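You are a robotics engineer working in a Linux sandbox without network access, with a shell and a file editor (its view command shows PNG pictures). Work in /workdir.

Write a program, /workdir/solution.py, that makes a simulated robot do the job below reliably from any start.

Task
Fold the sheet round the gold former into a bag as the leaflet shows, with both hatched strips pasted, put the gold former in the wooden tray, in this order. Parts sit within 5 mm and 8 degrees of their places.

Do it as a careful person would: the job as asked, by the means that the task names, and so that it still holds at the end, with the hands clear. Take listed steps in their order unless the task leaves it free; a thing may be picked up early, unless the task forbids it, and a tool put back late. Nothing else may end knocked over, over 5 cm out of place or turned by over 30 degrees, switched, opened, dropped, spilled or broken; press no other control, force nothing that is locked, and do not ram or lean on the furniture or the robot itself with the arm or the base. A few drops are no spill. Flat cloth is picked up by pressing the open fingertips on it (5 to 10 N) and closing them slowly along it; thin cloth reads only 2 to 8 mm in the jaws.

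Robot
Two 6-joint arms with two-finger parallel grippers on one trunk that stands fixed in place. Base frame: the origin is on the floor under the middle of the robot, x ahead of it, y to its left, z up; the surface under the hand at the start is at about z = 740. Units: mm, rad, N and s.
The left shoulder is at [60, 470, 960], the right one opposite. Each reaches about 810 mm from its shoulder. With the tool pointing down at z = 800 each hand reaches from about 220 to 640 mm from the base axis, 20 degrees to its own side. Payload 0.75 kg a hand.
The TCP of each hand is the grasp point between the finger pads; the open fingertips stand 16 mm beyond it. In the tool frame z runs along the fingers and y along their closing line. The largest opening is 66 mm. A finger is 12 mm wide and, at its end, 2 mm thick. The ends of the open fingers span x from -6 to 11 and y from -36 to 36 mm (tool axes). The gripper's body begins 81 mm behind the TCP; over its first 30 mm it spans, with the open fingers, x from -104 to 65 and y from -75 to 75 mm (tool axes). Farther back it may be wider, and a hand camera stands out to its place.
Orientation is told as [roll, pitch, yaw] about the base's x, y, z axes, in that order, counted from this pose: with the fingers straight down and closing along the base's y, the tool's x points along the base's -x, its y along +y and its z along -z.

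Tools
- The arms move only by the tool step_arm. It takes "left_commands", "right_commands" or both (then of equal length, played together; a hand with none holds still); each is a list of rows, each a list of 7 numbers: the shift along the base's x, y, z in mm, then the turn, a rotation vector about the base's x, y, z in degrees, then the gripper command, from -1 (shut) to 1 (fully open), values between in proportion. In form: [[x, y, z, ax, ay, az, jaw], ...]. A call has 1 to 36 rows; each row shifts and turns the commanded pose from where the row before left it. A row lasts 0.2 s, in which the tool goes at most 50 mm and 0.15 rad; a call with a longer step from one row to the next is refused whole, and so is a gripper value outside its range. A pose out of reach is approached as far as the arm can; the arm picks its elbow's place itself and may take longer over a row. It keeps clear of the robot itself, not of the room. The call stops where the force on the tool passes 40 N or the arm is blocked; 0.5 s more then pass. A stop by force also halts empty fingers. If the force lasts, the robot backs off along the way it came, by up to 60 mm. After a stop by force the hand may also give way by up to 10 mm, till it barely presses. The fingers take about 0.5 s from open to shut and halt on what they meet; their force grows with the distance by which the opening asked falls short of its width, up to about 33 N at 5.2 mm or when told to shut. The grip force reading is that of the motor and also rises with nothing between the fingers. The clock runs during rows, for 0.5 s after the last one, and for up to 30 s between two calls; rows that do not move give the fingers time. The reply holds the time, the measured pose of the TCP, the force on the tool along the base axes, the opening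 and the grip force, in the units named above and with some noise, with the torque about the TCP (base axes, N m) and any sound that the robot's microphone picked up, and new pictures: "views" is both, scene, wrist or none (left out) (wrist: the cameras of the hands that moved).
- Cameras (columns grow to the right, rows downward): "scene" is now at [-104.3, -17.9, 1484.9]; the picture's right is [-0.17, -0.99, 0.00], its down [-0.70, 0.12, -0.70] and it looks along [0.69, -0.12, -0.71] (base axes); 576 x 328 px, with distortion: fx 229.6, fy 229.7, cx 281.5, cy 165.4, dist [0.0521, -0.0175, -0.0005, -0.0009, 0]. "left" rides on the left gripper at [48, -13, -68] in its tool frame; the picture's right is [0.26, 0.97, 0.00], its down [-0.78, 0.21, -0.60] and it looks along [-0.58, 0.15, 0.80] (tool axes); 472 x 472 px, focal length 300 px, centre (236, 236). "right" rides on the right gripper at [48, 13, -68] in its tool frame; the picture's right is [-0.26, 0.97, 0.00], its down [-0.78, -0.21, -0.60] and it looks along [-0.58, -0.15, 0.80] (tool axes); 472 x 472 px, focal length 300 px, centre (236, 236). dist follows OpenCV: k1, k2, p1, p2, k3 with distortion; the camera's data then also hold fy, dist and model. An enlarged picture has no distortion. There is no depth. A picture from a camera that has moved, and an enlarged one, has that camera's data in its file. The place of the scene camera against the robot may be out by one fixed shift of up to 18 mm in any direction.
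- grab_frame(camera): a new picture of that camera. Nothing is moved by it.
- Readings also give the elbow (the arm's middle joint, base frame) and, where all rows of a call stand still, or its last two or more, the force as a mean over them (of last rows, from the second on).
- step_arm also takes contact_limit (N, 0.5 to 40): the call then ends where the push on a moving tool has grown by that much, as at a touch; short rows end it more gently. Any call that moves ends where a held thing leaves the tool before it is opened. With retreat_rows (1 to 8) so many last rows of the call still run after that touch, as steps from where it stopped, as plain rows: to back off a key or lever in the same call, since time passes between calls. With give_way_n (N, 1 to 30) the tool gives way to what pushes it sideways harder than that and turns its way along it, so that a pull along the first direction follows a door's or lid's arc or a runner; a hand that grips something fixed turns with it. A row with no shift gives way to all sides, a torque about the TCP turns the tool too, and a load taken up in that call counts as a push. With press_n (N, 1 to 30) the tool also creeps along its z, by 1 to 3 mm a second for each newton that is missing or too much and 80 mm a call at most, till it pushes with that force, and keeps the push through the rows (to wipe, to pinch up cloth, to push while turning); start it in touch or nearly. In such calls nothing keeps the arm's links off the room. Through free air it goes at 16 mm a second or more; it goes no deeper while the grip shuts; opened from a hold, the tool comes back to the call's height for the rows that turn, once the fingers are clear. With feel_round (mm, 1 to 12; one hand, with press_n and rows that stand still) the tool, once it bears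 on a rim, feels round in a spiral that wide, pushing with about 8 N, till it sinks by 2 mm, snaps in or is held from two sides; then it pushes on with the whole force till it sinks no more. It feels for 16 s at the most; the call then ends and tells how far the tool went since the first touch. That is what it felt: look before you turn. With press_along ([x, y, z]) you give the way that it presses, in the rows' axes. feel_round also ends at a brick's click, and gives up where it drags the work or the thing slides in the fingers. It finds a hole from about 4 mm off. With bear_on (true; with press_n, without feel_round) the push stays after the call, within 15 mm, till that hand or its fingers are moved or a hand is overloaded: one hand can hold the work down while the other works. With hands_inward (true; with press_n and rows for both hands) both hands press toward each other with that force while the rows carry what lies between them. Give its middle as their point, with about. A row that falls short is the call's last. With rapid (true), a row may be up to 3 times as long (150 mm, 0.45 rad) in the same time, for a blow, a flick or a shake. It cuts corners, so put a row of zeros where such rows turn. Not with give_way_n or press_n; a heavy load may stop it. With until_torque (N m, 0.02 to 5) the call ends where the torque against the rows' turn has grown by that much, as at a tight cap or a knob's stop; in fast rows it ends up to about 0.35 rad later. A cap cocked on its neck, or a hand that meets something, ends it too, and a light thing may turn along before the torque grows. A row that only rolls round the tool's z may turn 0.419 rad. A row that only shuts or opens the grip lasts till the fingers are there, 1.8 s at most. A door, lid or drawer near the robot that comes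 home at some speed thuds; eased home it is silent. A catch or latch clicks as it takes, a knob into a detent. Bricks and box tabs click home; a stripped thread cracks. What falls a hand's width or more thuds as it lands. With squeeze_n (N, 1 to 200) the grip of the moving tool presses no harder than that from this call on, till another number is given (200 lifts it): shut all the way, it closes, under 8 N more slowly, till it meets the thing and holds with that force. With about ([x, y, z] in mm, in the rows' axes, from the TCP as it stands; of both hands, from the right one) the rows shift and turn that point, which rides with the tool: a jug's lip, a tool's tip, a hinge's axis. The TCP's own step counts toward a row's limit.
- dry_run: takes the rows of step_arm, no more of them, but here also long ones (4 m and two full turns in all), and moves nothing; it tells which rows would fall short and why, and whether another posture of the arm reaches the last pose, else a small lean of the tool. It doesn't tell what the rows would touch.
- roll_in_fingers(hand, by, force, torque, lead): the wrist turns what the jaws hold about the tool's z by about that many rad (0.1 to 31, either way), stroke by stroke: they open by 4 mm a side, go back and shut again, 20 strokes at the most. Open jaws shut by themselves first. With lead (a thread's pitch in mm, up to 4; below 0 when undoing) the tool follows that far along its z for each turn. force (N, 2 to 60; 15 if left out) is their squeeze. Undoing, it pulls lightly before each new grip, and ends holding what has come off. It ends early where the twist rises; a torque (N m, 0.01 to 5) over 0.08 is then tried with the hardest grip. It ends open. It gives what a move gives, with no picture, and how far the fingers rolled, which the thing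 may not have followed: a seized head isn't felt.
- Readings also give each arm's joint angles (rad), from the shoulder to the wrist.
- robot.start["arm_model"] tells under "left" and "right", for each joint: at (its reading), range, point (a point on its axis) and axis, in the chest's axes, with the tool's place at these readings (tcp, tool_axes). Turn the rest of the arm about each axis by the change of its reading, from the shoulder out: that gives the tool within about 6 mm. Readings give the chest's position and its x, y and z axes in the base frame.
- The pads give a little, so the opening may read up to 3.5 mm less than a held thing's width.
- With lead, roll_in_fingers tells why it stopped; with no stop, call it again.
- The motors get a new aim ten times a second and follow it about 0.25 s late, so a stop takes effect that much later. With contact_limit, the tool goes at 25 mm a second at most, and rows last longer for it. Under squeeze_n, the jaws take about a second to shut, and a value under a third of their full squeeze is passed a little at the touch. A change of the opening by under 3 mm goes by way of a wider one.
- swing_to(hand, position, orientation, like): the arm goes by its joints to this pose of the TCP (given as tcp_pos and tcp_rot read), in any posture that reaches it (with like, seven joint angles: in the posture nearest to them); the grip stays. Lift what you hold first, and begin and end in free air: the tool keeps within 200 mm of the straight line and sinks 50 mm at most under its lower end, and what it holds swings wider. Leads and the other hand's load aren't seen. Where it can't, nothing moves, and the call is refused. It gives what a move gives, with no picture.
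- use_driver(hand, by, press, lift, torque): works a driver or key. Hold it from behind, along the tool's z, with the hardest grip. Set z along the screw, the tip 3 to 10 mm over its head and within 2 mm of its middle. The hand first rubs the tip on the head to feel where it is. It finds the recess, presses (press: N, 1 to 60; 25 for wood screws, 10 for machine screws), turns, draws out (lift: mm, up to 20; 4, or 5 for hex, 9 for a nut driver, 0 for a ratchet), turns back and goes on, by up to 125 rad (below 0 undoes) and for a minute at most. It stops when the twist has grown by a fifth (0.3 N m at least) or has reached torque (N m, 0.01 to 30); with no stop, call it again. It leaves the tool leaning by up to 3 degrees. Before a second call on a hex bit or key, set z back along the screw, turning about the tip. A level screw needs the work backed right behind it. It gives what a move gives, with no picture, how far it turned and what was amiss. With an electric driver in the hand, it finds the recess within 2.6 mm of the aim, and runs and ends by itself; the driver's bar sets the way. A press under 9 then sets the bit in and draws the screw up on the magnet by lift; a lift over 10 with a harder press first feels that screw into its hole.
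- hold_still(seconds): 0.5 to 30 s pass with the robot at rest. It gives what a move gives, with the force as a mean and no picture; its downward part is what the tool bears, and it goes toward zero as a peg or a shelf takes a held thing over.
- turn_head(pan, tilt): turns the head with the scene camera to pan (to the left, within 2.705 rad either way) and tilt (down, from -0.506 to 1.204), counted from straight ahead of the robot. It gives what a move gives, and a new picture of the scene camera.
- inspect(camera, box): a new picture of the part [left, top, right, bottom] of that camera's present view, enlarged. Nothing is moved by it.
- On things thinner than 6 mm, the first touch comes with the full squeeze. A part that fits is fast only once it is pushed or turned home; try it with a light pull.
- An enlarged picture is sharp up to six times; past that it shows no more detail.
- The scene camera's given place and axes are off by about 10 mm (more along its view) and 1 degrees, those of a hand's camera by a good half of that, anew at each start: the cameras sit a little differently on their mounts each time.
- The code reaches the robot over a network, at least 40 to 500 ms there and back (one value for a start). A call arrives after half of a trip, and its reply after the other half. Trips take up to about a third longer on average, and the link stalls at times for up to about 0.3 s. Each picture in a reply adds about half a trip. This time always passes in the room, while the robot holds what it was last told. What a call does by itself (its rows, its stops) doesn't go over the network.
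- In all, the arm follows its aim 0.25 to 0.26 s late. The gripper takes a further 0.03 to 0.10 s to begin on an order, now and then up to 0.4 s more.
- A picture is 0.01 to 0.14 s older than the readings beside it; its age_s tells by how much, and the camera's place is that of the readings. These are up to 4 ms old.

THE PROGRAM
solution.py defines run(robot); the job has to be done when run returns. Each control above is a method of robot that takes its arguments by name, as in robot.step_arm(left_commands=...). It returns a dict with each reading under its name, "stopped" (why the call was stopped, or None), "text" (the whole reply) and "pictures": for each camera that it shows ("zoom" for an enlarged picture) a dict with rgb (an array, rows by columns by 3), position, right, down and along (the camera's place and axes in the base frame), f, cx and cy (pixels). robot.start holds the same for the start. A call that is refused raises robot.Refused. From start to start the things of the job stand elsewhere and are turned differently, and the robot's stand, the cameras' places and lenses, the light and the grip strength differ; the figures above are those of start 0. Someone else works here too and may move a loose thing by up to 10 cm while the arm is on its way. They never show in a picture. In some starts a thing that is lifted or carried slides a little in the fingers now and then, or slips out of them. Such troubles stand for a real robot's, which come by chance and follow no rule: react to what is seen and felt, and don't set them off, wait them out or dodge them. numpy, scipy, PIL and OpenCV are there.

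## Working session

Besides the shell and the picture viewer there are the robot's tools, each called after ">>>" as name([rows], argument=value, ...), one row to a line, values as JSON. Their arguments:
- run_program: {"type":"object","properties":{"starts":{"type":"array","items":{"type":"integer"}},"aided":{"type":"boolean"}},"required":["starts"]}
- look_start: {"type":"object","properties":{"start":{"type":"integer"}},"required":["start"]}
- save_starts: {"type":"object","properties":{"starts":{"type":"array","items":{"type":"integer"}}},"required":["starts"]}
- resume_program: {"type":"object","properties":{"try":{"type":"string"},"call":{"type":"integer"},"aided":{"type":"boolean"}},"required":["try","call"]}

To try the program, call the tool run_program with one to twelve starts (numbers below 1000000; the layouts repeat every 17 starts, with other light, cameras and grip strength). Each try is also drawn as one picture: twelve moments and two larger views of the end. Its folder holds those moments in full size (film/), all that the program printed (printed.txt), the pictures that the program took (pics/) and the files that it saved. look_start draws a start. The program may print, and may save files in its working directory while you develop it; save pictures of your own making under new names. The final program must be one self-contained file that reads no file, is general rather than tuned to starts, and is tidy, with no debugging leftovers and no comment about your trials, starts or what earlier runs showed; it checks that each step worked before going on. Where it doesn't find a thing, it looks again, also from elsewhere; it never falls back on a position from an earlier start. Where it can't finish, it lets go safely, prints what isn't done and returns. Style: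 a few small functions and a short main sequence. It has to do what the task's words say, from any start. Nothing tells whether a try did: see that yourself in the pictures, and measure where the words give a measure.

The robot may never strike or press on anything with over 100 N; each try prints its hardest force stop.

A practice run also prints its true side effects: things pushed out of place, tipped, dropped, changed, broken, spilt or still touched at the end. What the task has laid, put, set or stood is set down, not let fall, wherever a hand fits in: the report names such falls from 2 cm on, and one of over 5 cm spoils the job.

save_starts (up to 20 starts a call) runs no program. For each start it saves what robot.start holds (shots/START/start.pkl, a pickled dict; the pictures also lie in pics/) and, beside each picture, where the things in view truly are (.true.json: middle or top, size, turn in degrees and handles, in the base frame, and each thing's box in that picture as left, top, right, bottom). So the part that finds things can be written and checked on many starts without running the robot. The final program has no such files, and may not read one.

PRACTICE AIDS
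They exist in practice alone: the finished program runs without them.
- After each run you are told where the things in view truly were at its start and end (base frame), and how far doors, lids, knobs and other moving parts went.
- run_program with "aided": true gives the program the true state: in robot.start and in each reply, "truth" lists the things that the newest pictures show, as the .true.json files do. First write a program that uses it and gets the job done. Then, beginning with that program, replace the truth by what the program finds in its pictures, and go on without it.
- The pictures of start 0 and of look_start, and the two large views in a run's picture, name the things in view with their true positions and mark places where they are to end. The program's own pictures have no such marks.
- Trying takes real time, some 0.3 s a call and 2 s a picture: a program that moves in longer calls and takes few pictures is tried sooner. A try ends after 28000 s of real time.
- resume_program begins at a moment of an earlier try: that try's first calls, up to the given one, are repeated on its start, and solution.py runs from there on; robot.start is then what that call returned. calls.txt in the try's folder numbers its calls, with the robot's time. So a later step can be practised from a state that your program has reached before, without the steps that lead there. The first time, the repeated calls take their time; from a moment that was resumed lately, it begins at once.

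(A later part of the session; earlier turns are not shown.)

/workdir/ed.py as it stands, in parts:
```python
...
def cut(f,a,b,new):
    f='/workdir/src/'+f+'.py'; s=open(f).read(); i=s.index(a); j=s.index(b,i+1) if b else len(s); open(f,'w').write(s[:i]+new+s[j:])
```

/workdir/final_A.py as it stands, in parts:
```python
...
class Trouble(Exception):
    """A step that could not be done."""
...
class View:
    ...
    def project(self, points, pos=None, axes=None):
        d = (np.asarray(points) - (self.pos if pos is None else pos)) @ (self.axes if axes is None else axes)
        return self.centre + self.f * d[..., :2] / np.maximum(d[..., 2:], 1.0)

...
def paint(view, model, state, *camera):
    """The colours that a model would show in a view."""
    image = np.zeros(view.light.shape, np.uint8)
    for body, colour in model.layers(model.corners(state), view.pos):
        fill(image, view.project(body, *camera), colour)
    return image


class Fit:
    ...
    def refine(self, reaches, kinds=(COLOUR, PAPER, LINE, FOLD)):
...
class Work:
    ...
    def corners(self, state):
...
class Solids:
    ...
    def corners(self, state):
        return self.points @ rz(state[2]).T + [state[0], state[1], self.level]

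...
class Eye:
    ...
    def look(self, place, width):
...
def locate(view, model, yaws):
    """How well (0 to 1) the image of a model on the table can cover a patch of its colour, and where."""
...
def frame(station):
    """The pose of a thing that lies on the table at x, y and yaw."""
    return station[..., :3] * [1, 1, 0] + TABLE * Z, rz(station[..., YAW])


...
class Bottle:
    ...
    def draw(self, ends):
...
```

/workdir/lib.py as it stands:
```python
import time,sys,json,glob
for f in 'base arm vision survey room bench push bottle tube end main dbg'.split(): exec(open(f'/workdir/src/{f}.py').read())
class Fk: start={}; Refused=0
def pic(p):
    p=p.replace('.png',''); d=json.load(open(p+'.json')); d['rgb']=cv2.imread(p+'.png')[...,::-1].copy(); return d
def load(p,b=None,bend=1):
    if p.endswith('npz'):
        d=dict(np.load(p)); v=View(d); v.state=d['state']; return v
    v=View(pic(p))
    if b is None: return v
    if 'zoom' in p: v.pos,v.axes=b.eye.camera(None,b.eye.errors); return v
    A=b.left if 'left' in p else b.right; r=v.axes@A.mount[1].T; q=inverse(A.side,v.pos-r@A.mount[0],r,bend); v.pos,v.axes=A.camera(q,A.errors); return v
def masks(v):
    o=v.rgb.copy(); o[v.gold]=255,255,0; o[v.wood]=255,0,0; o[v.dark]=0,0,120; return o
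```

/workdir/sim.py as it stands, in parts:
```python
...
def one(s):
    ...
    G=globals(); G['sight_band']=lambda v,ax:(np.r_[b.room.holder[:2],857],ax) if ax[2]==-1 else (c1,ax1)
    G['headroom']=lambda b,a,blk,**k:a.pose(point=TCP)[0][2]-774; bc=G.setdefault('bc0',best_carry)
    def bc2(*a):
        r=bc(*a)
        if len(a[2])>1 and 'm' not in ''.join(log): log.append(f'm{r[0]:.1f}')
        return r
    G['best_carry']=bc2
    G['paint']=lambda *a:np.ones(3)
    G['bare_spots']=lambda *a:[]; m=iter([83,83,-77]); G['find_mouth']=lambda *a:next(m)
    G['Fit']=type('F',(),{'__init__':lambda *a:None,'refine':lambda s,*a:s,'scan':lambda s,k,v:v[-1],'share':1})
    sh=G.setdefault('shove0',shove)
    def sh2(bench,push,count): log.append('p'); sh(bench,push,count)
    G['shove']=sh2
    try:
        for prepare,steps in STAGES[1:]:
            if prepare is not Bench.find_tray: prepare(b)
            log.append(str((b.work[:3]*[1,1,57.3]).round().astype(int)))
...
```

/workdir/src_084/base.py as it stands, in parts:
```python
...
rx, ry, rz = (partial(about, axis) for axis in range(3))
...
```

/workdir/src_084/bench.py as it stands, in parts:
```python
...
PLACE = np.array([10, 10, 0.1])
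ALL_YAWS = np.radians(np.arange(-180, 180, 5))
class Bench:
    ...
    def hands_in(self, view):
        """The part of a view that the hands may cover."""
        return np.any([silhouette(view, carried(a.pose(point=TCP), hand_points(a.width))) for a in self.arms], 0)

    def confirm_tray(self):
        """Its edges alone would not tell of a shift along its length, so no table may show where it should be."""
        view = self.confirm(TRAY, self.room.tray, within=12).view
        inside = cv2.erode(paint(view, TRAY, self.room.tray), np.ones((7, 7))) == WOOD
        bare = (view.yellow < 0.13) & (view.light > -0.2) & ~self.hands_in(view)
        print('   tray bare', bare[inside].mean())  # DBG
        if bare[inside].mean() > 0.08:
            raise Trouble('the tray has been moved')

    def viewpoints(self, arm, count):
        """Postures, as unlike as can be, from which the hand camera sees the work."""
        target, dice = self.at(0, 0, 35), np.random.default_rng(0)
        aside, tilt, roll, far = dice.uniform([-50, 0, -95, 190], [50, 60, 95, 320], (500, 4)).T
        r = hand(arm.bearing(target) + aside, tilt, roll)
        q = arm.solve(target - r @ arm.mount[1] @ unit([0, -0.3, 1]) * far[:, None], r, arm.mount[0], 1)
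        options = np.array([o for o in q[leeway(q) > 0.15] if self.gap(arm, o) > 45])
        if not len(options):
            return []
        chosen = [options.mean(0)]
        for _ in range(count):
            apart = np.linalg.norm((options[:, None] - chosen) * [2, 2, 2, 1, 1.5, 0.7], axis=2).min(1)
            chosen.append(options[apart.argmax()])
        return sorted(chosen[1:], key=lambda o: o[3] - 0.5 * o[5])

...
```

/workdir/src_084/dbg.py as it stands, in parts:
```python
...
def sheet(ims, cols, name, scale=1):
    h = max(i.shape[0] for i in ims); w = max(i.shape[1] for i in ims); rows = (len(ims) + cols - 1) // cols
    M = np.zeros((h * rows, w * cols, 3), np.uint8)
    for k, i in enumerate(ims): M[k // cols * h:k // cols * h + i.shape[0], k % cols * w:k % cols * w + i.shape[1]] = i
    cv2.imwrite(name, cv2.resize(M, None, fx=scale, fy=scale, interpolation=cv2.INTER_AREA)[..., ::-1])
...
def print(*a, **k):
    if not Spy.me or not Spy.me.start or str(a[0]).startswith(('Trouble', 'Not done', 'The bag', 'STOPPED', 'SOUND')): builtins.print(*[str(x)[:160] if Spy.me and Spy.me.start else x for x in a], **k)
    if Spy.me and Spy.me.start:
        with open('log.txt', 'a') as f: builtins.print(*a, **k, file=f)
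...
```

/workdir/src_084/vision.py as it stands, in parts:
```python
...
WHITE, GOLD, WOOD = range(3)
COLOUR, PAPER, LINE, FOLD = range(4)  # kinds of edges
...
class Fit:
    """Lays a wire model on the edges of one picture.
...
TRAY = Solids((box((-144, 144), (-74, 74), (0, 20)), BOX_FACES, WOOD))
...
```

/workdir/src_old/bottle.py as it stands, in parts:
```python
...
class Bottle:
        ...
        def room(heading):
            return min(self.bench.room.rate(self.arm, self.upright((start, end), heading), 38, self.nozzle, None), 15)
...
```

View /workdir/m.png

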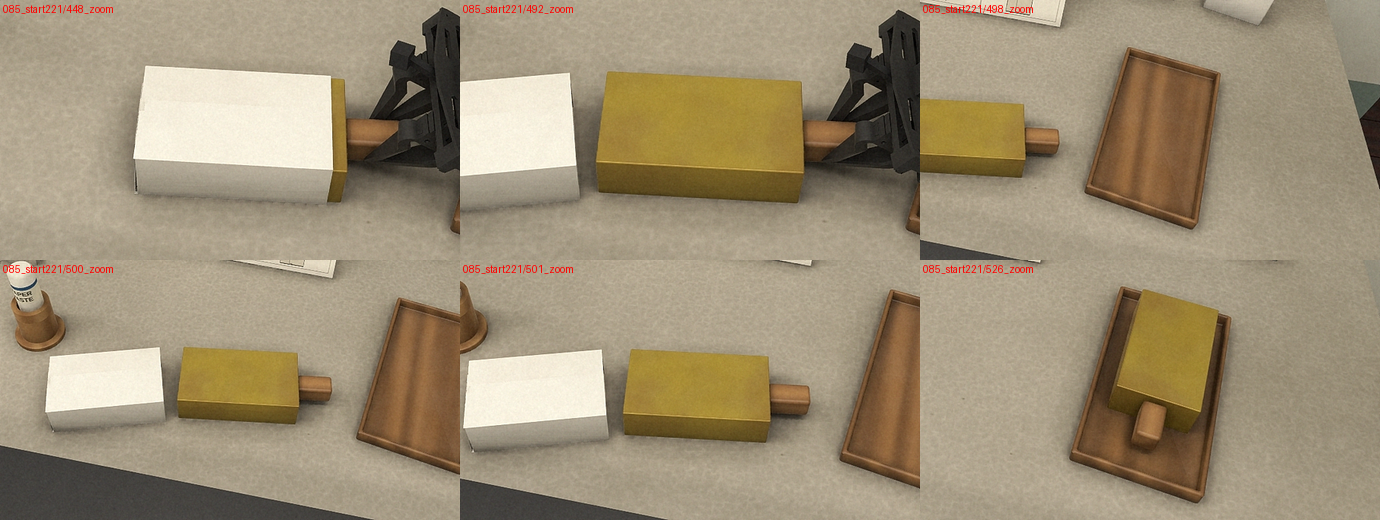

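```bash
cd /workdir && for f in runs/0[6-8]*/log.txt; do n=$(grep -c '   blue' $f); if [ $n -gt 2 ]; then echo $f; grep '   blue' $f | cut -c1-200; fi; done; echo; for f in runs/08[34]*/log.txt; do echo $f $(grep -c '   blue' $f); done; cat src/dbg.py
```

```text
runs/062_start23/log.txt
   blue [ 0.  0.  0. -0. -0. -0. -0. -0. -0. -1. -0. -0. -0. -1. -1. -1.] [14. 15. 14. 14. 15. 14. 15. 15. 15. 15. 15. 15. 16. 16. 16. 16.] [1 1 1 1 1 1 1 1 1 1 1 1 1 1 1 1]
   blue [ 0. -0. -0. -0.  0. -1. -0. -1. -1. -1. -0. -1. -0. -1. -1. -1.] [13. 15. 14. 14. 15. 14. 15. 15. 15. 15. 15. 15. 15. 15. 16. 15.] [1 1 1 1 1 1 1 1 1 1 1 1 1 1 1 1]
   blue [-2. -2. -2. -2. -1.] [15. 15. 15. 15. 15.] [1 1 1 1 1]

runs/083_start210/log.txt 2
runs/083_start211/log.txt 2
runs/083_start212/log.txt 2
runs/083_start213/log.txt 2
runs/083_start214/log.txt 2
runs/083_start215/log.txt 2
runs/084_start209/log.txt 2
runs/084_start216/log.txt 2
runs/084_start217/log.txt 2
runs/084_start218/log.txt 2
runs/084_start219/log.txt 2
runs/084_start220/log.txt 2


def draw(fit, scale=1):
    im = cv2.resize(np.ascontiguousarray(fit.view.rgb), None, fx=scale, fy=scale)
    w, px, n, kind = fit.samples((0, 1, 2, 3))
    for p, k in zip(px, kind):
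        cv2.circle(im, tuple(int(round(v)) for v in ((p + .5) * scale - .5) * 16), 16, [(255, 0, 0), (0, 200, 0), (255, 0, 255), (0, 160, 255)][k], -1, cv2.LINE_AA, 4)
    cv2.putText(im, f'{fit.share:.2f} {fit.count}', (5, im.shape[0] - 8), 0, 0.6, (255, 0, 0), 2)
    return im
def show(fit, name):
    n = Spy.me.n if Spy.me else 0; cv2.imwrite(f'v{n:03d}_{name}.jpg', draw(fit)[..., ::-1])
    v = fit.view; np.savez_compressed(f'v{n:03d}_{name}.npz', rgb=v.rgb, position=v.pos, right=v.axes[:, 0], down=v.axes[:, 1], along=v.axes[:, 2], f=v.f, cx=v.centre[0] + .5, cy=v.centre[1] + .5, state=fit.prior[:-6])
def sheet(ims, cols, name, scale=1):
    h = max(i.shape[0] for i in ims); w = max(i.shape[1] for i in ims); rows = (len(ims) + cols - 1) // cols
    M = np.zeros((h * rows, w * cols, 3), np.uint8)
    for k, i in enumerate(ims): M[k // cols * h:k // cols * h + i.shape[0], k % cols * w:k % cols * w + i.shape[1]] = i
    cv2.imwrite(name, cv2.resize(M, None, fx=scale, fy=scale, interpolation=cv2.INTER_AREA)[..., ::-1])
def tdict(reply):
    return {x['name'].replace('white scored ', '').replace('sheet ', '').replace(' flap',''): x for x in reply.get('truth') or []}
def true_flat(reply):
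    t = tdict(reply)
    ref = {('gold former','centre'):(33.7,0),('sheet','centre'):(0,0),('bottom','centre'):(-102.4,0),('bottom','pivot'):(-81.3,0),('left back','centre'):(1.1,127.8),('left back','pivot'):(1.4,98.8),('left point','centre'):(-95.7,126),('left point','pivot'):(-80,122.3),('left side','centre'):(1.4,74.4),('left tuck','centre'):(-92,74.4),('right back','centre'):(1.1,-129.3),('right back','pivot'):(1.4,-100.3),('right point','centre'):(-95.7,-127.4),('right point','pivot'):(-80,-123.7),('right side','centre'):(1.4,-75.3),('right tuck','centre'):(-92,-75.3)}
    a = np.array([complex(*v) for k, v in ref.items() if k[0] in t]); b = np.array([complex(*t[k[0]][k[1]][:2]) for k in ref if k[0] in t])
    r = ((b - b.mean()) * np.conj(a - a.mean())).sum(); r /= abs(r); o = b.mean() - r * a.mean()
    s = FLAT.copy(); s[:3] = o.real, o.imag, np.angle(r); return s
import pickle, io, traceback
np.set_printoptions(precision=1, suppress=True, linewidth=220)
class Spy:
    me = None
    def __init__(s, robot): Spy.me = s; s.r = robot; s.n = 0; s.start = robot.start; s.Refused = robot.Refused; s.last = robot.start; s.t = robot.start.get('time', 0); s.truth = tdict(robot.start)
    def __getattr__(s, k):
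        f = getattr(s.r, k)
        def g(**kw):
            s.n += 1; r = f(**kw); s.last = r; s.t = r.get('time', s.t); s.truth.update(tdict(r))
            if r.get('stopped'): print('STOPPED', s.n, r['stopped'])
            for l in r.get('text', '').split('\n'):
                if 'sound' in l or 'thud' in l: print('SOUND', s.n, l)
            return r
        return g
class _P(pickle.Pickler):
    def persistent_id(s, o):
        if isinstance(o, Spy): return 'robot'
        if o is Survey.miss: return 'Survey.miss'
        if isinstance(o, type) and globals().get(o.__name__) is o and o.__module__ == Spy.__module__: return o.__name__
class Stop(BaseException): pass
def keep(job, name):
    job.robot.hold_still(seconds=0.5); job.done = getattr(job, 'done', []) + [name]
    with open(f'k{job.robot.n:03d}.pkl', 'wb') as f: _P(f).dump((job.robot.n, job))
    if STOP and STOP in name: raise Stop
import builtins
def print(*a, **k):
    if not Spy.me or not Spy.me.start or str(a[0]).startswith(('Trouble', 'Not done', 'The bag', 'STOPPED', 'SOUND')): builtins.print(*[str(x)[:160] if Spy.me and Spy.me.start else x for x in a], **k)
    if Spy.me and Spy.me.start:
        with open('log.txt', 'a') as f: builtins.print(*a, **k, file=f)
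def run(robot):
    b = restore(robot, '/workdir/runs/' + PKL + '.pkl') if PKL else Bench(Spy(robot)); done = list(getattr(b, 'done', []))
    try:
        for prepare, steps in STAGES:
            def once(b):
                if prepare.__name__ in done: done.remove(prepare.__name__)
                else: prepare(b)
            once.__name__ = prepare.__name__; steps = {k: v for k, v in steps.items() if k not in done}
            if not steps:
                if b.done[-1] in dict(STAGES)[prepare]: let_go(b)
            elif carry_out(b, once, steps): return print('Not done')
        print('The bag is done')
    except Stop: pass
    except Exception: builtins.print(traceback.format_exc()[-900:]); tell(b, 'CRASH')
def restore(robot, blob):
    spy = Spy(robot); u = pickle.Unpickler(io.BytesIO(blob) if isinstance(blob, bytes) else open(blob, 'rb'))
    u.persistent_load = lambda k: spy if k == 'robot' else eval(k)
    spy.n, job = u.load()
    return job
def tell(job, tag='', point=None):
    if not job.robot.truth: return print(tag, f't={job.robot.t:.0f} (call {job.robot.n})')
    v = job.eye.look(WORK.place(job.work, [0, 0, 25]), 520); t = job.robot.truth; F = rz(job.work[YAW]); o = job.at(0, 0, 0)
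    cv2.imwrite(f'v{job.robot.n:03d}_T{tag.replace("== ", "").split()[0]}.jpg', v.rgb[..., ::-1])
    print(tag, f't={job.robot.t:.0f}', ' '.join(f"{abs(t[k]['now']):.0f}" if k in t else '?' for k in ('left side','left back','right side','right back','left tuck','right tuck','left point','right point','bottom')),
          *[f"| {k[-6:]} {(t[k]['centre'] - o) @ F - d} {np.degrees(wrap(2 * (np.radians(t[k]['yaw'] + 90) - job.work[YAW]))) / 2:.0f} t{t[k]['tilt']}" for k, d in (('sheet', 0), ('gold former', np.array([33.7, 0, 25]))) if k in t],
          '' if point is None else f'tip {(job.left.pose(point=np.array(point))[0] - o) @ F}', '' if point is None else f'F {job.left.force @ F} {job.right.force @ F}', f'({job.robot.n})')
    return v
```

```bash
cd /workdir && cat > t1.py <<'E'
from PIL import Image, ImageDraw
ns=[227,234,239,246,252,259,319,326,399,406,410,417]
import glob,os
z=sorted(int(os.path.basename(f)[:3]) for f in glob.glob('runs/085_start221/pics/*_zoom.png'))
print([k for k in z if 200<k<450])
ims=[]
for n in [k for k in z if 220<k<420]:
    im=Image.open(f'runs/085_start221/pics/{n}_zoom.png'); print(n,im.size,end=' ')
E
python t1.py
```

```text
[211, 212, 223, 234, 237, 246, 250, 259, 293, 294, 295, 296, 298, 303, 304, 316, 326, 330, 338, 341, 350, 374, 375, 376, 377, 379, 383, 384, 395, 406, 409, 417, 448]
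223 (576, 326) 234 (576, 326) 237 (576, 326) 246 (576, 326) 250 (576, 326) 259 (576, 326) 293 (576, 326) 294 (576, 326) 295 (576, 326) 296 (576, 326) 298 (576, 326) 303 (576, 326) 304 (576, 326) 316 (576, 326) 326 (576, 326) 330 (576, 326) 338 (576, 326) 341 (576, 326) 350 (576, 326) 374 (576, 326) 375 (576, 326) 376 (576, 326) 377 (576, 326) 379 (576, 326) 383 (576, 326) 384 (576, 326) 395 (576, 326) 406 (576, 326) 409 (576, 326) 417 (576, 326) 
```

```bash
cd /workdir && cat > t2.py <<'E'
from lib import *
R='runs/085_start226/pics/'
ims=[]
for a,b,c in ((363,364,389),(397,398,423),(432,433,458)):
    v=load(R+f'{a}_zoom'); sc,g=locate(v,TRAY,ALL_YAWS[18:54])
    f=Fit(load(R+f'{b}_zoom'),TRAY,g,PLACE).refine((16,8),(COLOUR,)).refine((10,5,3)); st=f.state
    f2=Fit(load(R+f'{c}_zoom'),TRAY,st,0.06*12*PLACE).refine((12,3))
    print(sc,f.share,st,f2.share,f2.count,(f2.state-st)*[1,1,57],np.abs(TRAY.corners(f2.state)-TRAY.corners(st)).max())
    ims+=[draw(f),draw(f2)]
sheet(ims,2,'m.png')
E
python t2.py; grep -h -B1 'tray bare' runs/0[78]*/log.txt | grep -v '^--' | paste - - | cut -c1-120
```

```text
0.945636574865031 0.9207920792079208 [ 377.2 -192.5    0.3] 0.33962264150943394 18 [ 0.1 -0.6 -0.4] 1.6462189729653005
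0.9453955236630788 0.9270833333333334 [ 377.1 -192.6    0.3] 0.34545454545454546 19 [ 0.2 -0.4 -0.3] 1.3672301768987722
0.9460881448582166 0.9509803921568627 [ 377.4 -192.5    0.3] 0.3877551020408163 19 [-0.1 -0.6 -0.5] 1.9052006049962245
   confirm 1.0 77 [-0.4  0.3  0.1]	   tray bare 0.000421474105684632
   confirm 0.88 65 [ 1.1 -0.3 -0.2]	   tray bare 0.000368789842474053
   confirm 1.0 106 [ 0.   0.2 -0.1]	   tray bare 0.0
   confirm 1.0 108 [ 0.1  0.1 -0.1]	   tray bare 0.0
   confirm 1.0 106 [ 0.   0.2 -0.1]	   tray bare 0.0
   confirm 1.0 108 [ 0.1  0.2 -0.1]	   tray bare 0.0
   confirm 1.0 105 [ 0.1 -0.  -0. ]	   tray bare 0.0
   confirm 0.8 57 [0.3 1.  0.1]	   tray bare 0.0004958116959369537
   confirm 1.0 111 [-0.   0.1 -0. ]	   tray bare 0.0
   confirm 1.0 109 [-0.   0.1 -0. ]	   tray bare 0.0
   confirm 1.0 109 [-0.   0.1 -0. ]	   tray bare 0.0
   confirm 1.0 110 [-0.   0.1 -0. ]	   tray bare 0.0
   confirm 0.84 64 [ 0.1  0.  -0.1]	   tray bare 0.0
   confirm 0.98 121 [ 0.  -0.1  0.1]	   tray bare 0.0
   confirm 0.98 124 [-0.2 -0.  -0. ]	   tray bare 0.0
   confirm 0.98 123 [-0.2 -0.   0. ]	   tray bare 0.0
   confirm 0.86 75 [-0.1 -0.2 -0.1]	   tray bare 5.208468970546108e-05
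   confirm 1.0 107 [-0.1 -0.1 -0. ]	   tray bare 0.0
   confirm 0.99 92 [-0.1  0.1  0. ]	   tray bare 0.00012595092951785984
   confirm 0.99 92 [-0.1  0.1  0.1]	   tray bare 0.0
   confirm 1.0 107 [-0.  0. -0.]	   tray bare 0.0
   confirm 1.0 102 [-0.1 -0.   0. ]	   tray bare 0.0
   confirm 1.0 95 [-0.  0. -0.]	   tray bare 0.0
   confirm 0.81 62 [ 0.3 -0.1 -0.2]	   tray bare 0.0
   confirm 0.96 113 [-0.  -0.1 -0. ]	   tray bare 0.0
   confirm 0.93 104 [0.  0.2 0. ]	   tray bare 0.0007495089424170371
   confirm 0.91 101 [-0.3  0.1  0.1]	   tray bare 0.0
   confirm 0.91 102 [-0.3  0.1  0.1]	   tray bare 0.0
   confirm 0.94 107 [-0.2  0.1  0. ]	   tray bare 0.0
   confirm 1.0 106 [ 0.   0.2 -0.2]	   tray bare 0.0
   confirm 0.98 101 [-0.1 -0.1 -0. ]	   tray bare 0.0
   confirm 1.0 107 [-0.   0.1 -0.1]	   tray bare 0.0
   confirm 0.74 67 [ 0.6 -0.5 -0.4]	   tray bare 0.0
   confirm 1.0 110 [-0.1 -0.   0. ]	   tray bare 0.0
   confirm 1.0 110 [-0.1 -0.   0. ]	   tray bare 0.0
   confirm 1.0 109 [-0.1 -0.   0. ]	   tray bare 0.0
   confirm 1.0 110 [-0.1 -0.   0. ]	   tray bare 0.0
   confirm 1.0 109 [-0. -0.  0.]	   tray bare 0.0
   confirm 0.82 60 [-0.4  0.1  0.1]	   tray bare 0.029811046146897193
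   confirm 1.0 128 [-0.1  0.   0. ]	   tray bare 0.00011050944855785169
   confirm 1.0 127 [-0.  0.  0.]	   tray bare 0.0
   confirm 1.0 126 [-0.  0. -0.]	   tray bare 0.0
   confirm 1.0 127 [-0.   0.1  0. ]	   tray bare 2.7627362139462923e-05
   confirm 0.82 63 [-0.3  0.  -0. ]	   tray bare 0.10188971157033927
   confirm 0.83 65 [-0.4  0.1 -0.1]	   tray bare 0.10250569476082004
   confirm 0.82 63 [-0.2  0.1 -0.1]	   tray bare 0.10282904188308101
   confirm 0.8 66 [-0.3  0.1 -0.1]	   tray bare 0.10371311747154381
   confirm 0.99 122 [ 1.1  0.1 -0. ]	   tray bare 0.0
   confirm 0.99 120 [ 0.3 -0.  -0. ]	   tray bare 0.0
   confirm 0.99 120 [ 0.  0. -0.]	   tray bare 0.0
   confirm 0.97 116 [-1.1 -0.   0. ]	   tray bare 0.0
   confirm 0.85 64 [-1.8 -0.1 -0.1]	   tray bare 0.061454368981635206
   confirm 0.78 94 [ 3.9 -0.2 -0. ]	   tray bare 0.006978567694720335
   confirm 0.83 101 [ 3.9 -0.3  0.1]	   tray bare 2.6136957658128594e-05
   confirm 0.83 99 [-0.   0.1  0.1]	   tray bare 0.00021056510409812334
   confirm 0.89 103 [-3.8  0.5  0. ]	   tray bare 0.0001579238280735925
   confirm 0.83 100 [ 0.   0.1 -0. ]	   tray bare 0.00013160319006132708
   confirm 0.77 64 [ 0.  -0.  -0.1]	   tray bare 0.02224093912036428
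   confirm 1.0 109 [ 0. -0. -0.]	   tray bare 5.18551168036506e-05
   confirm 1.0 109 [ 0.1 -0.  -0. ]	   tray bare 0.0
   confirm 1.0 109 [ 0.  -0.1  0. ]	   tray bare 0.0
   confirm 1.0 107 [ 0.  -0.1  0. ]	   tray bare 0.0
   confirm 0.81 62 [-0.1 -0.1 -0.2]	   tray bare 0.0367172306495527
   confirm 1.0 108 [0.1 0.1 0. ]	   tray bare 0.0
   confirm 0.99 99 [0.1 0.2 0.1]	   tray bare 0.0
   confirm 1.0 114 [0.1 0.1 0. ]	   tray bare 0.0
   confirm 1.0 110 [0.1 0.1 0. ]	   tray bare 0.0
   confirm 1.0 110 [ 0.1  0.1 -0. ]	   tray bare 0.0
   confirm 0.78 62 [ 0.  -0.  -0.1]	   tray bare 0.0
   confirm 0.95 104 [-0.1 -0.1  0. ]	   tray bare 0.0
   confirm 0.92 100 [-0.   0.1  0.1]	   tray bare 0.0
   confirm 0.97 105 [-0.1  0.   0.1]	   tray bare 0.0
   confirm 0.95 104 [-0.1  0.   0.1]	   tray bare 0.0
   confirm 0.94 103 [-0.1  0.1  0.1]	   tray bare 0.0
   confirm 0.64 58 [ 0.2 -1.  -0.3]	   tray bare 0.0
   confirm 1.0 110 [0.1 0.1 0. ]	   tray bare 2.7015344715798574e-05
   confirm 1.0 111 [0.1 0.1 0. ]	   tray bare 2.7015344715798574e-05
   confirm 1.0 111 [0.1 0.1 0. ]	   tray bare 5.403068943159715e-05
   confirm 1.0 109 [0.2 0.1 0. ]	   tray bare 2.7015344715798574e-05
   confirm 0.81 56 [-0.   0.1 -0.1]	   tray bare 2.7015344715798574e-05
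   confirm 1.01 122 [0.1 0.2 0.1]	   tray bare 0.00010797969981643452
   confirm 1.01 121 [0.  0.2 0.1]	   tray bare 8.098477486232588e-05
   confirm 1.01 120 [-0.   0.1  0. ]	   tray bare 0.00010797969981643452
   confirm 1.01 122 [0.1 0.1 0.1]	   tray bare 8.098477486232588e-05
   confirm 1.01 123 [0.1 0.1 0.1]	   tray bare 8.098477486232588e-05
   confirm 1.01 122 [0.  0.2 0. ]	   tray bare 8.062782197376908e-05
   confirm 1.01 123 [0.1 0.1 0. ]	   tray bare 5.3751881315846054e-05
   confirm 1.01 123 [ 0.   0.2 -0. ]	   tray bare 0.00010750376263169211
   confirm 1.01 122 [-0.   0.2  0. ]	   tray bare 0.00016125564394753816
   confirm 0.96 70 [ 0.3 -0.3 -0.1]	   tray bare 0.0
   confirm 0.99 126 [-0.1  0.1  0.1]	   tray bare 0.0
   confirm 1.0 129 [0.  0.1 0.1]	   tray bare 0.0
   confirm 1.0 128 [0. 0. 0.]	   tray bare 0.0
   confirm 0.68 63 [ 0.1 -0.6 -0.3]	   tray bare 0.0
   confirm 0.98 113 [-0.  0.  0.]	   tray bare 0.0
   confirm 0.97 112 [-0.   0.1  0.1]	   tray bare 0.0
   confirm 1.0 115 [-0.1 -0.  -0. ]	   tray bare 0.0
   confirm 0.98 112 [-0.1  0.   0. ]	   tray bare 0.0
   confirm 0.66 57 [ 0.2 -0.4 -0.2]	   tray bare 0.0
   confirm 0.82 92 [-0.1  0.   0. ]	   tray bare 4.879953152449737e-05
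   confirm 0.87 100 [-0. -0. -0.]	   tray bare 4.879953152449737e-05
   confirm 0.85 100 [-0. -0. -0.]	   tray bare 4.879953152449737e-05
   confirm 0.86 92 [-0.1  0.   0. ]	   tray bare 4.879953152449737e-05
   confirm 0.88 92 [-0.   0.1  0. ]	   tray bare 4.879953152449737e-05
   confirm 0.88 94 [ 0.  0. -0.]	   tray bare 4.879953152449737e-05
   confirm 0.52 48 [ 0.2 -0.4 -0.3]	   tray bare 0.0
```

View /workdir/m.png

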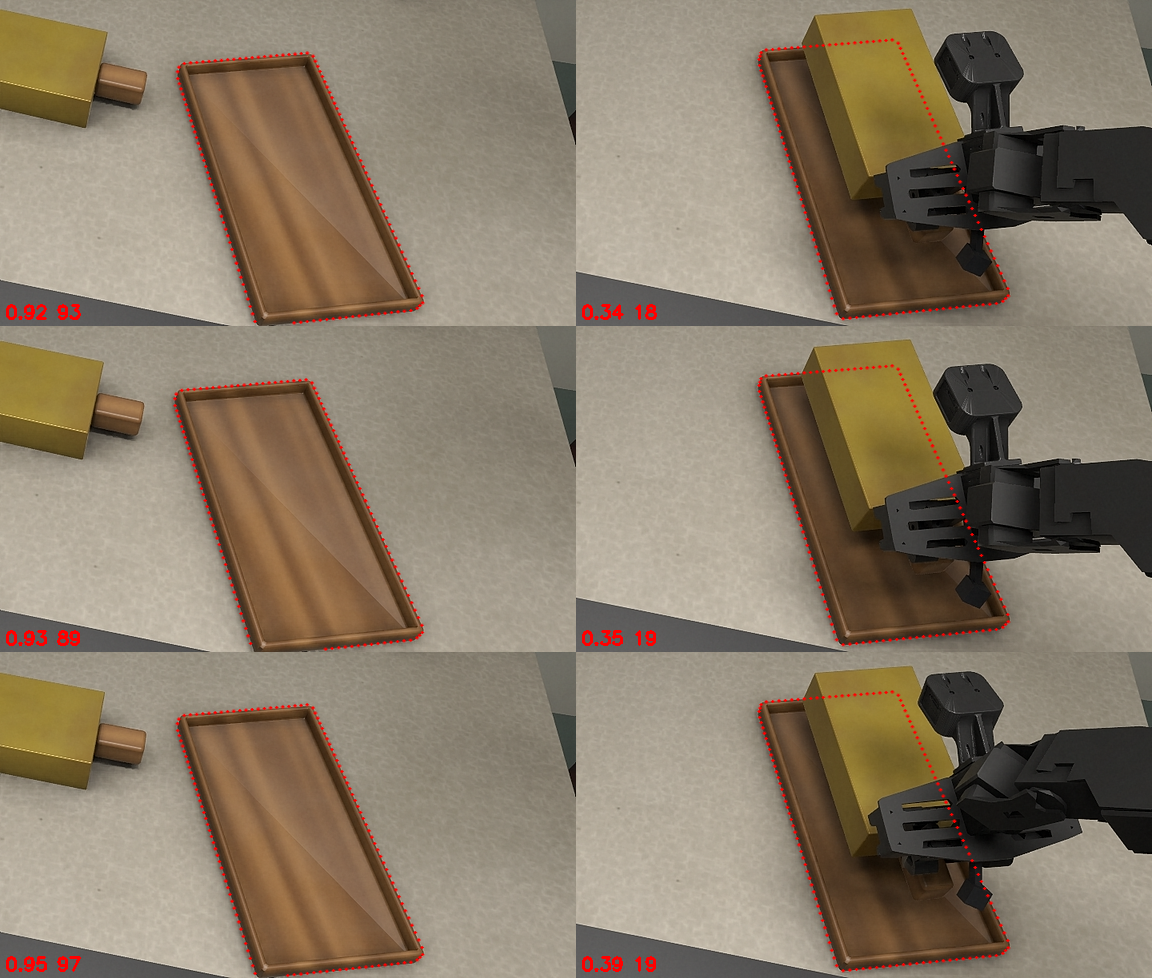

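```bash
cd /workdir && cat > t3.py <<'E'
from lib import *
import os
def wrong(view,st):
    shape=paint(view,TRAY,st)
    inside=cv2.erode(shape,np.ones((7,7)))>0
    beside=cv2.dilate(shape,np.ones((51,51)))>cv2.dilate(shape,np.ones((7,7)))
    bare=(view.yellow<0.13)&(view.light>-0.2)
    return (inside&bare).sum()/inside.sum(),(beside&view.wood).sum()/inside.sum()
for R in sorted(glob.glob('runs/08[345]_*')+glob.glob('runs/077*')):
    z=sorted(glob.glob(R+'/pics/*_zoom.png'))[-60:]
    # last tray search: close view = last picture whose fit has share>.85 with no hand in it, before the final ones
    st=None
    for p in z[::-1][3:]:
        v=load(p)
        if v.dark.mean()>0.12: continue
        sc,g=locate(v,TRAY,ALL_YAWS[18:54:2])
        if sc>0.85:
            f=Fit(v,TRAY,g,PLACE).refine((16,8),(COLOUR,)).refine((10,5,3))
            if f.share>.8: st=f.state; break
    if st is None: print(R,'none'); continue
    # the views centred on the tray
    c=[p for p in z[-5:] if np.linalg.norm(load(p).project(frame(st)[0])-[288,163])<40 and load(p).dark.mean()>0.06]
    if not c: print(R,'noview'); continue
    v=load(c[0])
    print(R[5:],c[0][-12:-9],np.array(wrong(v,st))*100,[[round(100*sum(wrong(v,st+np.r_[rz(st[2])[:2,:2]@d*k,0]))) for d in ((1,0),(-1,0),(0,1),(0,-1))] for k in (20,35)],flush=True)
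E
python t3.py
```

```text
077_start204 350 [0. 0.] [[7, 6, 18, 16], [15, 11, 28, 26]]
runs/077_start205 noview
077_start206 494 [0.1 0. ] [[9, 5, 18, 19], [16, 11, 28, 30]]
077_start207 351 [0.1 0. ] [[7, 7, 14, 17], [14, 9, 25, 26]]
runs/077_start208 noview
runs/077_start209 noview
083_start210 405 [3.3 5.6] [[17, 5, 25, 21], [19, 6, 34, 29]]
083_start211 515 [10.5  0. ] [[19, 18, 25, 27], [27, 22, 35, 36]]
083_start212 386 [6. 0.] [[12, 13, 21, 23], [20, 14, 32, 30]]
083_start213 405 [2.3 0. ] [[11, 9, 18, 19], [18, 13, 29, 29]]
083_start214 397 [3.9 0. ] [[9, 12, 20, 20], [17, 14, 31, 29]]
083_start215 449 [0.  0.5] [[12, 5, 15, 14], [15, 8, 26, 26]]
084_start209 399 [4.8 1.3] [[0, 9, 17, 20], [6, 9, 28, 32]]
084_start216 401 [4.3 0. ] [[11, 12, 20, 22], [19, 17, 30, 31]]
084_start217 429 [10.7  0. ] [[19, 17, 26, 28], [26, 21, 36, 39]]
084_start218 390 [2. 0.] [[4, 9, 15, 16], [13, 11, 27, 26]]
084_start219 392 [0.  0.1] [[11, 6, 14, 15], [14, 11, 26, 27]]
084_start220 400 [0.  0.7] [[10, 2, 12, 12], [13, 6, 21, 24]]
085_start221 522 [0. 0.] [[8, 7, 16, 17], [15, 12, 27, 26]]
085_start222 362 [1.  1.8] [[14, 5, 16, 14], [17, 12, 27, 28]]
085_start223 372 [0.1 0.7] [[7, 8, 18, 16], [15, 14, 27, 29]]
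085_start224 393 [0.  0.1] [[11, 5, 15, 16], [15, 10, 26, 25]]
085_start225 460 [3.8 0. ] [[7, 11, 22, 14], [15, 14, 32, 23]]
085_start226 458 [0. 0.] [[9, 7, 15, 11], [14, 9, 27, 25]]
```

```bash
cd /workdir && for r in 083_start210 084_start209 083_start212 083_start213 084_start218 084_start220; do echo $r; grep 'search tray' runs/$r/log.txt | cut -c1-120; done; ls runs/083_start210 | grep -v '^v\|^k'
```

```text
083_start210
   search tray 0.95 [ 386.4 -138.2    5. ] fit 0.42 55 [ 397.6 -135.8    5.8]
   search tray 0.98 [ 364.2 -134.5    5. ] fit 1.0 105 [ 365.8 -133.8    4.5]
   search tray 0.98 [ 364.2 -134.9    5. ] fit 1.0 105 [ 365.7 -133.8    4.5]
   search tray 0.98 [ 364.5 -134.7    5. ] fit 0.99 104 [ 365.8 -133.8    4.5]
084_start209
   search tray 0.95 [ 399.4 -189.6   20. ] fit 0.96 101 [ 403.6 -187.1   17.7]
   search tray 0.94 [ 392.  -196.8   20. ] fit 0.98 103 [ 391.9 -196.4   17.6]
   search tray 0.94 [ 393.  -197.9   15. ] fit 0.98 105 [ 392.  -196.4   17.5]
   search tray 0.94 [ 392.8 -197.8   15. ] fit 0.92 98 [ 391.9 -196.3   17.6]
083_start212
   search tray 0.92 [ 405. -134.    5.] fit 0.85 95 [ 405.6 -132.5    3.2]
   search tray 0.96 [ 404.3 -124.8    5. ] fit 0.97 105 [ 405.  -123.4    4.1]
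   search tray 0.96 [ 404.  -124.4    5. ] fit 1.0 118 [ 405.3 -123.5    4.1]
   search tray 0.96 [ 403.8 -124.4    5. ] fit 1.0 121 [ 406.3 -123.4    4.1]
083_start213
   search tray 0.93 [ 462.3 -213.3   -5. ] fit 0.78 92 [ 457.6 -209.5   -5.2]
   search tray 0.94 [ 471.5 -244.4   -5. ] fit 0.79 93 [ 467.7 -241.4   -5.3]
   search tray 0.96 [ 469.  -242.1   -5. ] fit 0.83 100 [ 471.5 -241.8   -5.3]
   search tray 0.97 [ 469.2 -242.4   -5. ] fit 0.83 100 [ 471.6 -241.8   -5.3]
084_start218
   search tray 0.92 [ 427.9 -134.4   15. ] fit 0.51 63 [ 433.3 -132.7   14.5]
   search tray 0.96 [ 438.6 -136.2   15. ] fit 1.0 125 [ 439.7 -135.    16.1]
   search tray 0.96 [ 438.3 -136.4   15. ] fit 0.99 124 [ 439.6 -135.    16.1]
   search tray 0.96 [ 438.3 -136.6   15. ] fit 1.0 126 [ 439.6 -135.    16.1]
   search tray 0.96 [ 438.2 -136.6   15. ] fit 0.99 124 [ 439.5 -134.9   16.2]
084_start220
   search tray 0.94 [ 379.  -162.2   25. ] fit 0.66 82 [ 381.5 -159.4   26.8]
   search tray 0.94 [ 357.6 -161.4   25. ] fit 0.9 100 [ 355.  -160.2   26.9]
   search tray 0.94 [ 357.1 -161.7   25. ] fit 0.88 97 [ 354.9 -160.2   26.9]
   search tray 0.95 [ 359.  -165.6   25. ] fit 0.93 99 [ 357.1 -164.8   25. ]
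calls.txt
film
film.png
log.txt
pics
printed.txt
solution.py
```

```bash
cd /workdir && python - <<'E'
from ed import *
cut('bench','    def confirm_tray(self):','    def viewpoints','''    def confirm_tray(self):
        """Hand and former hide most of its edges; but no table may show where it should be, and no wood beside it."""
        view = self.eye.look(frame(self.room.tray)[0], 560)
        shape = paint(view, TRAY, self.room.tray)
        inside = cv2.erode(shape, np.ones((7, 7))) == WOOD
        beside = cv2.dilate(shape, np.ones((51, 51))) > cv2.dilate(shape, np.ones((9, 9)))
        bare = (view.yellow < 0.13) & (view.light > -0.2)
        amiss = (inside & bare | beside & view.wood) & ~self.hands_in(view)
        print('   tray amiss', amiss.sum() / inside.sum())  # DBG
        if amiss.sum() > 0.08 * inside.sum():
            raise Trouble('the tray has been moved')

''')
E
grep -n -A16 'def confirm_tray' src/bench.py; grep -n 'confirm_tray' src/*.py; sed -i 's/iter(\[83,83,-77\])/iter([83,55,-77])/' sim.py; ./dev.sh "closing the bottom"
```

```text
157:    def confirm_tray(self):
158-        """Hand and former hide most of its edges; but no table may show where it should be, and no wood beside it."""
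159-        view = self.eye.look(frame(self.room.tray)[0], 560)
160-        shape = paint(view, TRAY, self.room.tray)
161-        inside = cv2.erode(shape, np.ones((7, 7))) == WOOD
162-        beside = cv2.dilate(shape, np.ones((51, 51))) > cv2.dilate(shape, np.ones((9, 9)))
163-        bare = (view.yellow < 0.13) & (view.light > -0.2)
164-        amiss = (inside & bare | beside & view.wood) & ~self.hands_in(view)
165-        print('   tray amiss', amiss.sum() / inside.sum())  # DBG
166-        if amiss.sum() > 0.08 * inside.sum():
167-            raise Trouble('the tray has been moved')
168-
169-    def viewpoints(self, arm, count):
170-        """Postures, as unlike as can be, from which the hand camera sees the work."""
171-        target, dice = self.at(0, 0, 35), np.random.default_rng(0)
172-        aside, tilt, roll, far = dice.uniform([-50, 0, -95, 190], [50, 60, 95, 320], (500, 4)).T
173-        r = hand(arm.bearing(target) + aside, tilt, roll)
src/bench.py:157:    def confirm_tray(self):
src/end.py:284:        bench.confirm_tray()
src/push.py:121:            bench.confirm_tray()
```

>>> run_program(starts=[221], aided=true)

```text
start 221: the program ran to its end; ended at 614 s after 252 calls; force stops 0; side effects: none; picture: runs/088_start221/film.png
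truly, at the start (base frame, mm): white scored sheet middle [352.0, 237.0, 740.0], turned -88.0 degrees; gold former middle [386.0, 238.0, 765.0], turned -88.0 degrees; tray top [466.0, -188.0, 745.0], turned -100.0 degrees; paste bottle middle [430.0, 430.0, 821.0], turned -90.0 degrees; white scored sheet left back flap middle [348.0, 365.0, 760.0], turned to 6.4 degrees (shut 90.0, open 0.0); white scored sheet right back flap middle [358.0, 107.0, 760.0], turned to 6.4 degrees (shut 90.0, open 0.0); white scored sheet left side flap middle [351.0, 311.0, 745.0], turned to 11.4 degrees (shut 90.0, open 0.0); white scored sheet right point flap middle [262.0, 105.0, 759.0], turned to -0.0 degrees (shut 90.0, open 0.0); wooden tray middle [466.0, -188.0, 750.0], turned -100.0 degrees; white scored sheet right side flap middle [357.0, 162.0, 746.0], turned to 11.4 degrees (shut 90.0, open 0.0); white scored sheet left point flap middle [252.0, 359.0, 759.0], turned to -0.0 degrees (shut 90.0, open 0.0); white scored sheet right tuck flap middle [263.0, 158.0, 746.0], turned to -0.0 degrees (shut 90.0, open 0.0); white scored sheet left tuck flap middle [257.0, 307.0, 745.0], turned to -0.0 degrees (shut 90.0, open 0.0); white scored sheet bottom flap middle [250.0, 233.0, 748.0], turned to 19.9 degrees (shut 90.0, open 0.0); leaflet middle [763.0, 178.0, 873.0], turned -92.0 degrees; banded paper ream middle [740.0, 610.0, 751.0], turned 2.0 degrees
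truly, at the end (base frame, mm): white scored sheet middle [381.0, 110.0, 740.0], turned -171.0 degrees; gold former middle [385.0, 77.0, 765.0], turned -171.0 degrees; tray top [466.0, -188.0, 745.0], turned -100.0 degrees; paste bottle middle [430.0, 430.0, 821.0], turned -91.0 degrees; white scored sheet left point flap middle [389.0, 192.0, 774.0], turned to 90.0 degrees (shut 90.0, open 0.0); white scored sheet right point flap middle [347.0, 186.0, 776.0], turned to 90.0 degrees (shut 90.0, open 0.0); white scored sheet left tuck flap middle [404.0, 194.0, 765.0], turned to 89.2 degrees (shut 90.0, open 0.0); white scored sheet bottom flap middle [368.0, 190.0, 763.0], turned to 90.5 degrees (shut 90.0, open 0.0); white scored sheet right tuck flap middle [333.0, 182.0, 766.0], turned to 89.2 degrees (shut 90.0, open 0.0)
truly, parts that move: white scored sheet left back flap turns from 90 (shut) to 0 (open) degrees: 6.4 at the start, 6.4 to 89.2 on the way, 89.2 at the end; white scored sheet right back flap turns from 90 (shut) to 0 (open) degrees: 6.4 at the start, 4.7 to 90.9 on the way, 90.8 at the end; white scored sheet left side flap turns from 90 (shut) to 0 (open) degrees: 11.4 at the start, 11.4 to 91.7 on the way, 91.6 at the end; white scored sheet right point flap turns from 90 (shut) to 0 (open) degrees: -0 at the start, -0 to 90.6 on the way, 90 at the end; white scored sheet right side flap turns from 90 (shut) to 0 (open) degrees: 11.4 at the start, 7.6 to 90.1 on the way, 90.1 at the end; white scored sheet left point flap turns from 90 (shut) to 0 (open) degrees: -0 at the start, -0 to 90.6 on the way, 90 at the end; white scored sheet right tuck flap turns from 90 (shut) to 0 (open) degrees: -0 at the start, -0 to 89.8 on the way, 89.2 at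 the end; white scored sheet left tuck flap turns from 90 (shut) to 0 (open) degrees: -0 at the start, -0 to 89.9 on the way, 89.2 at the end
```

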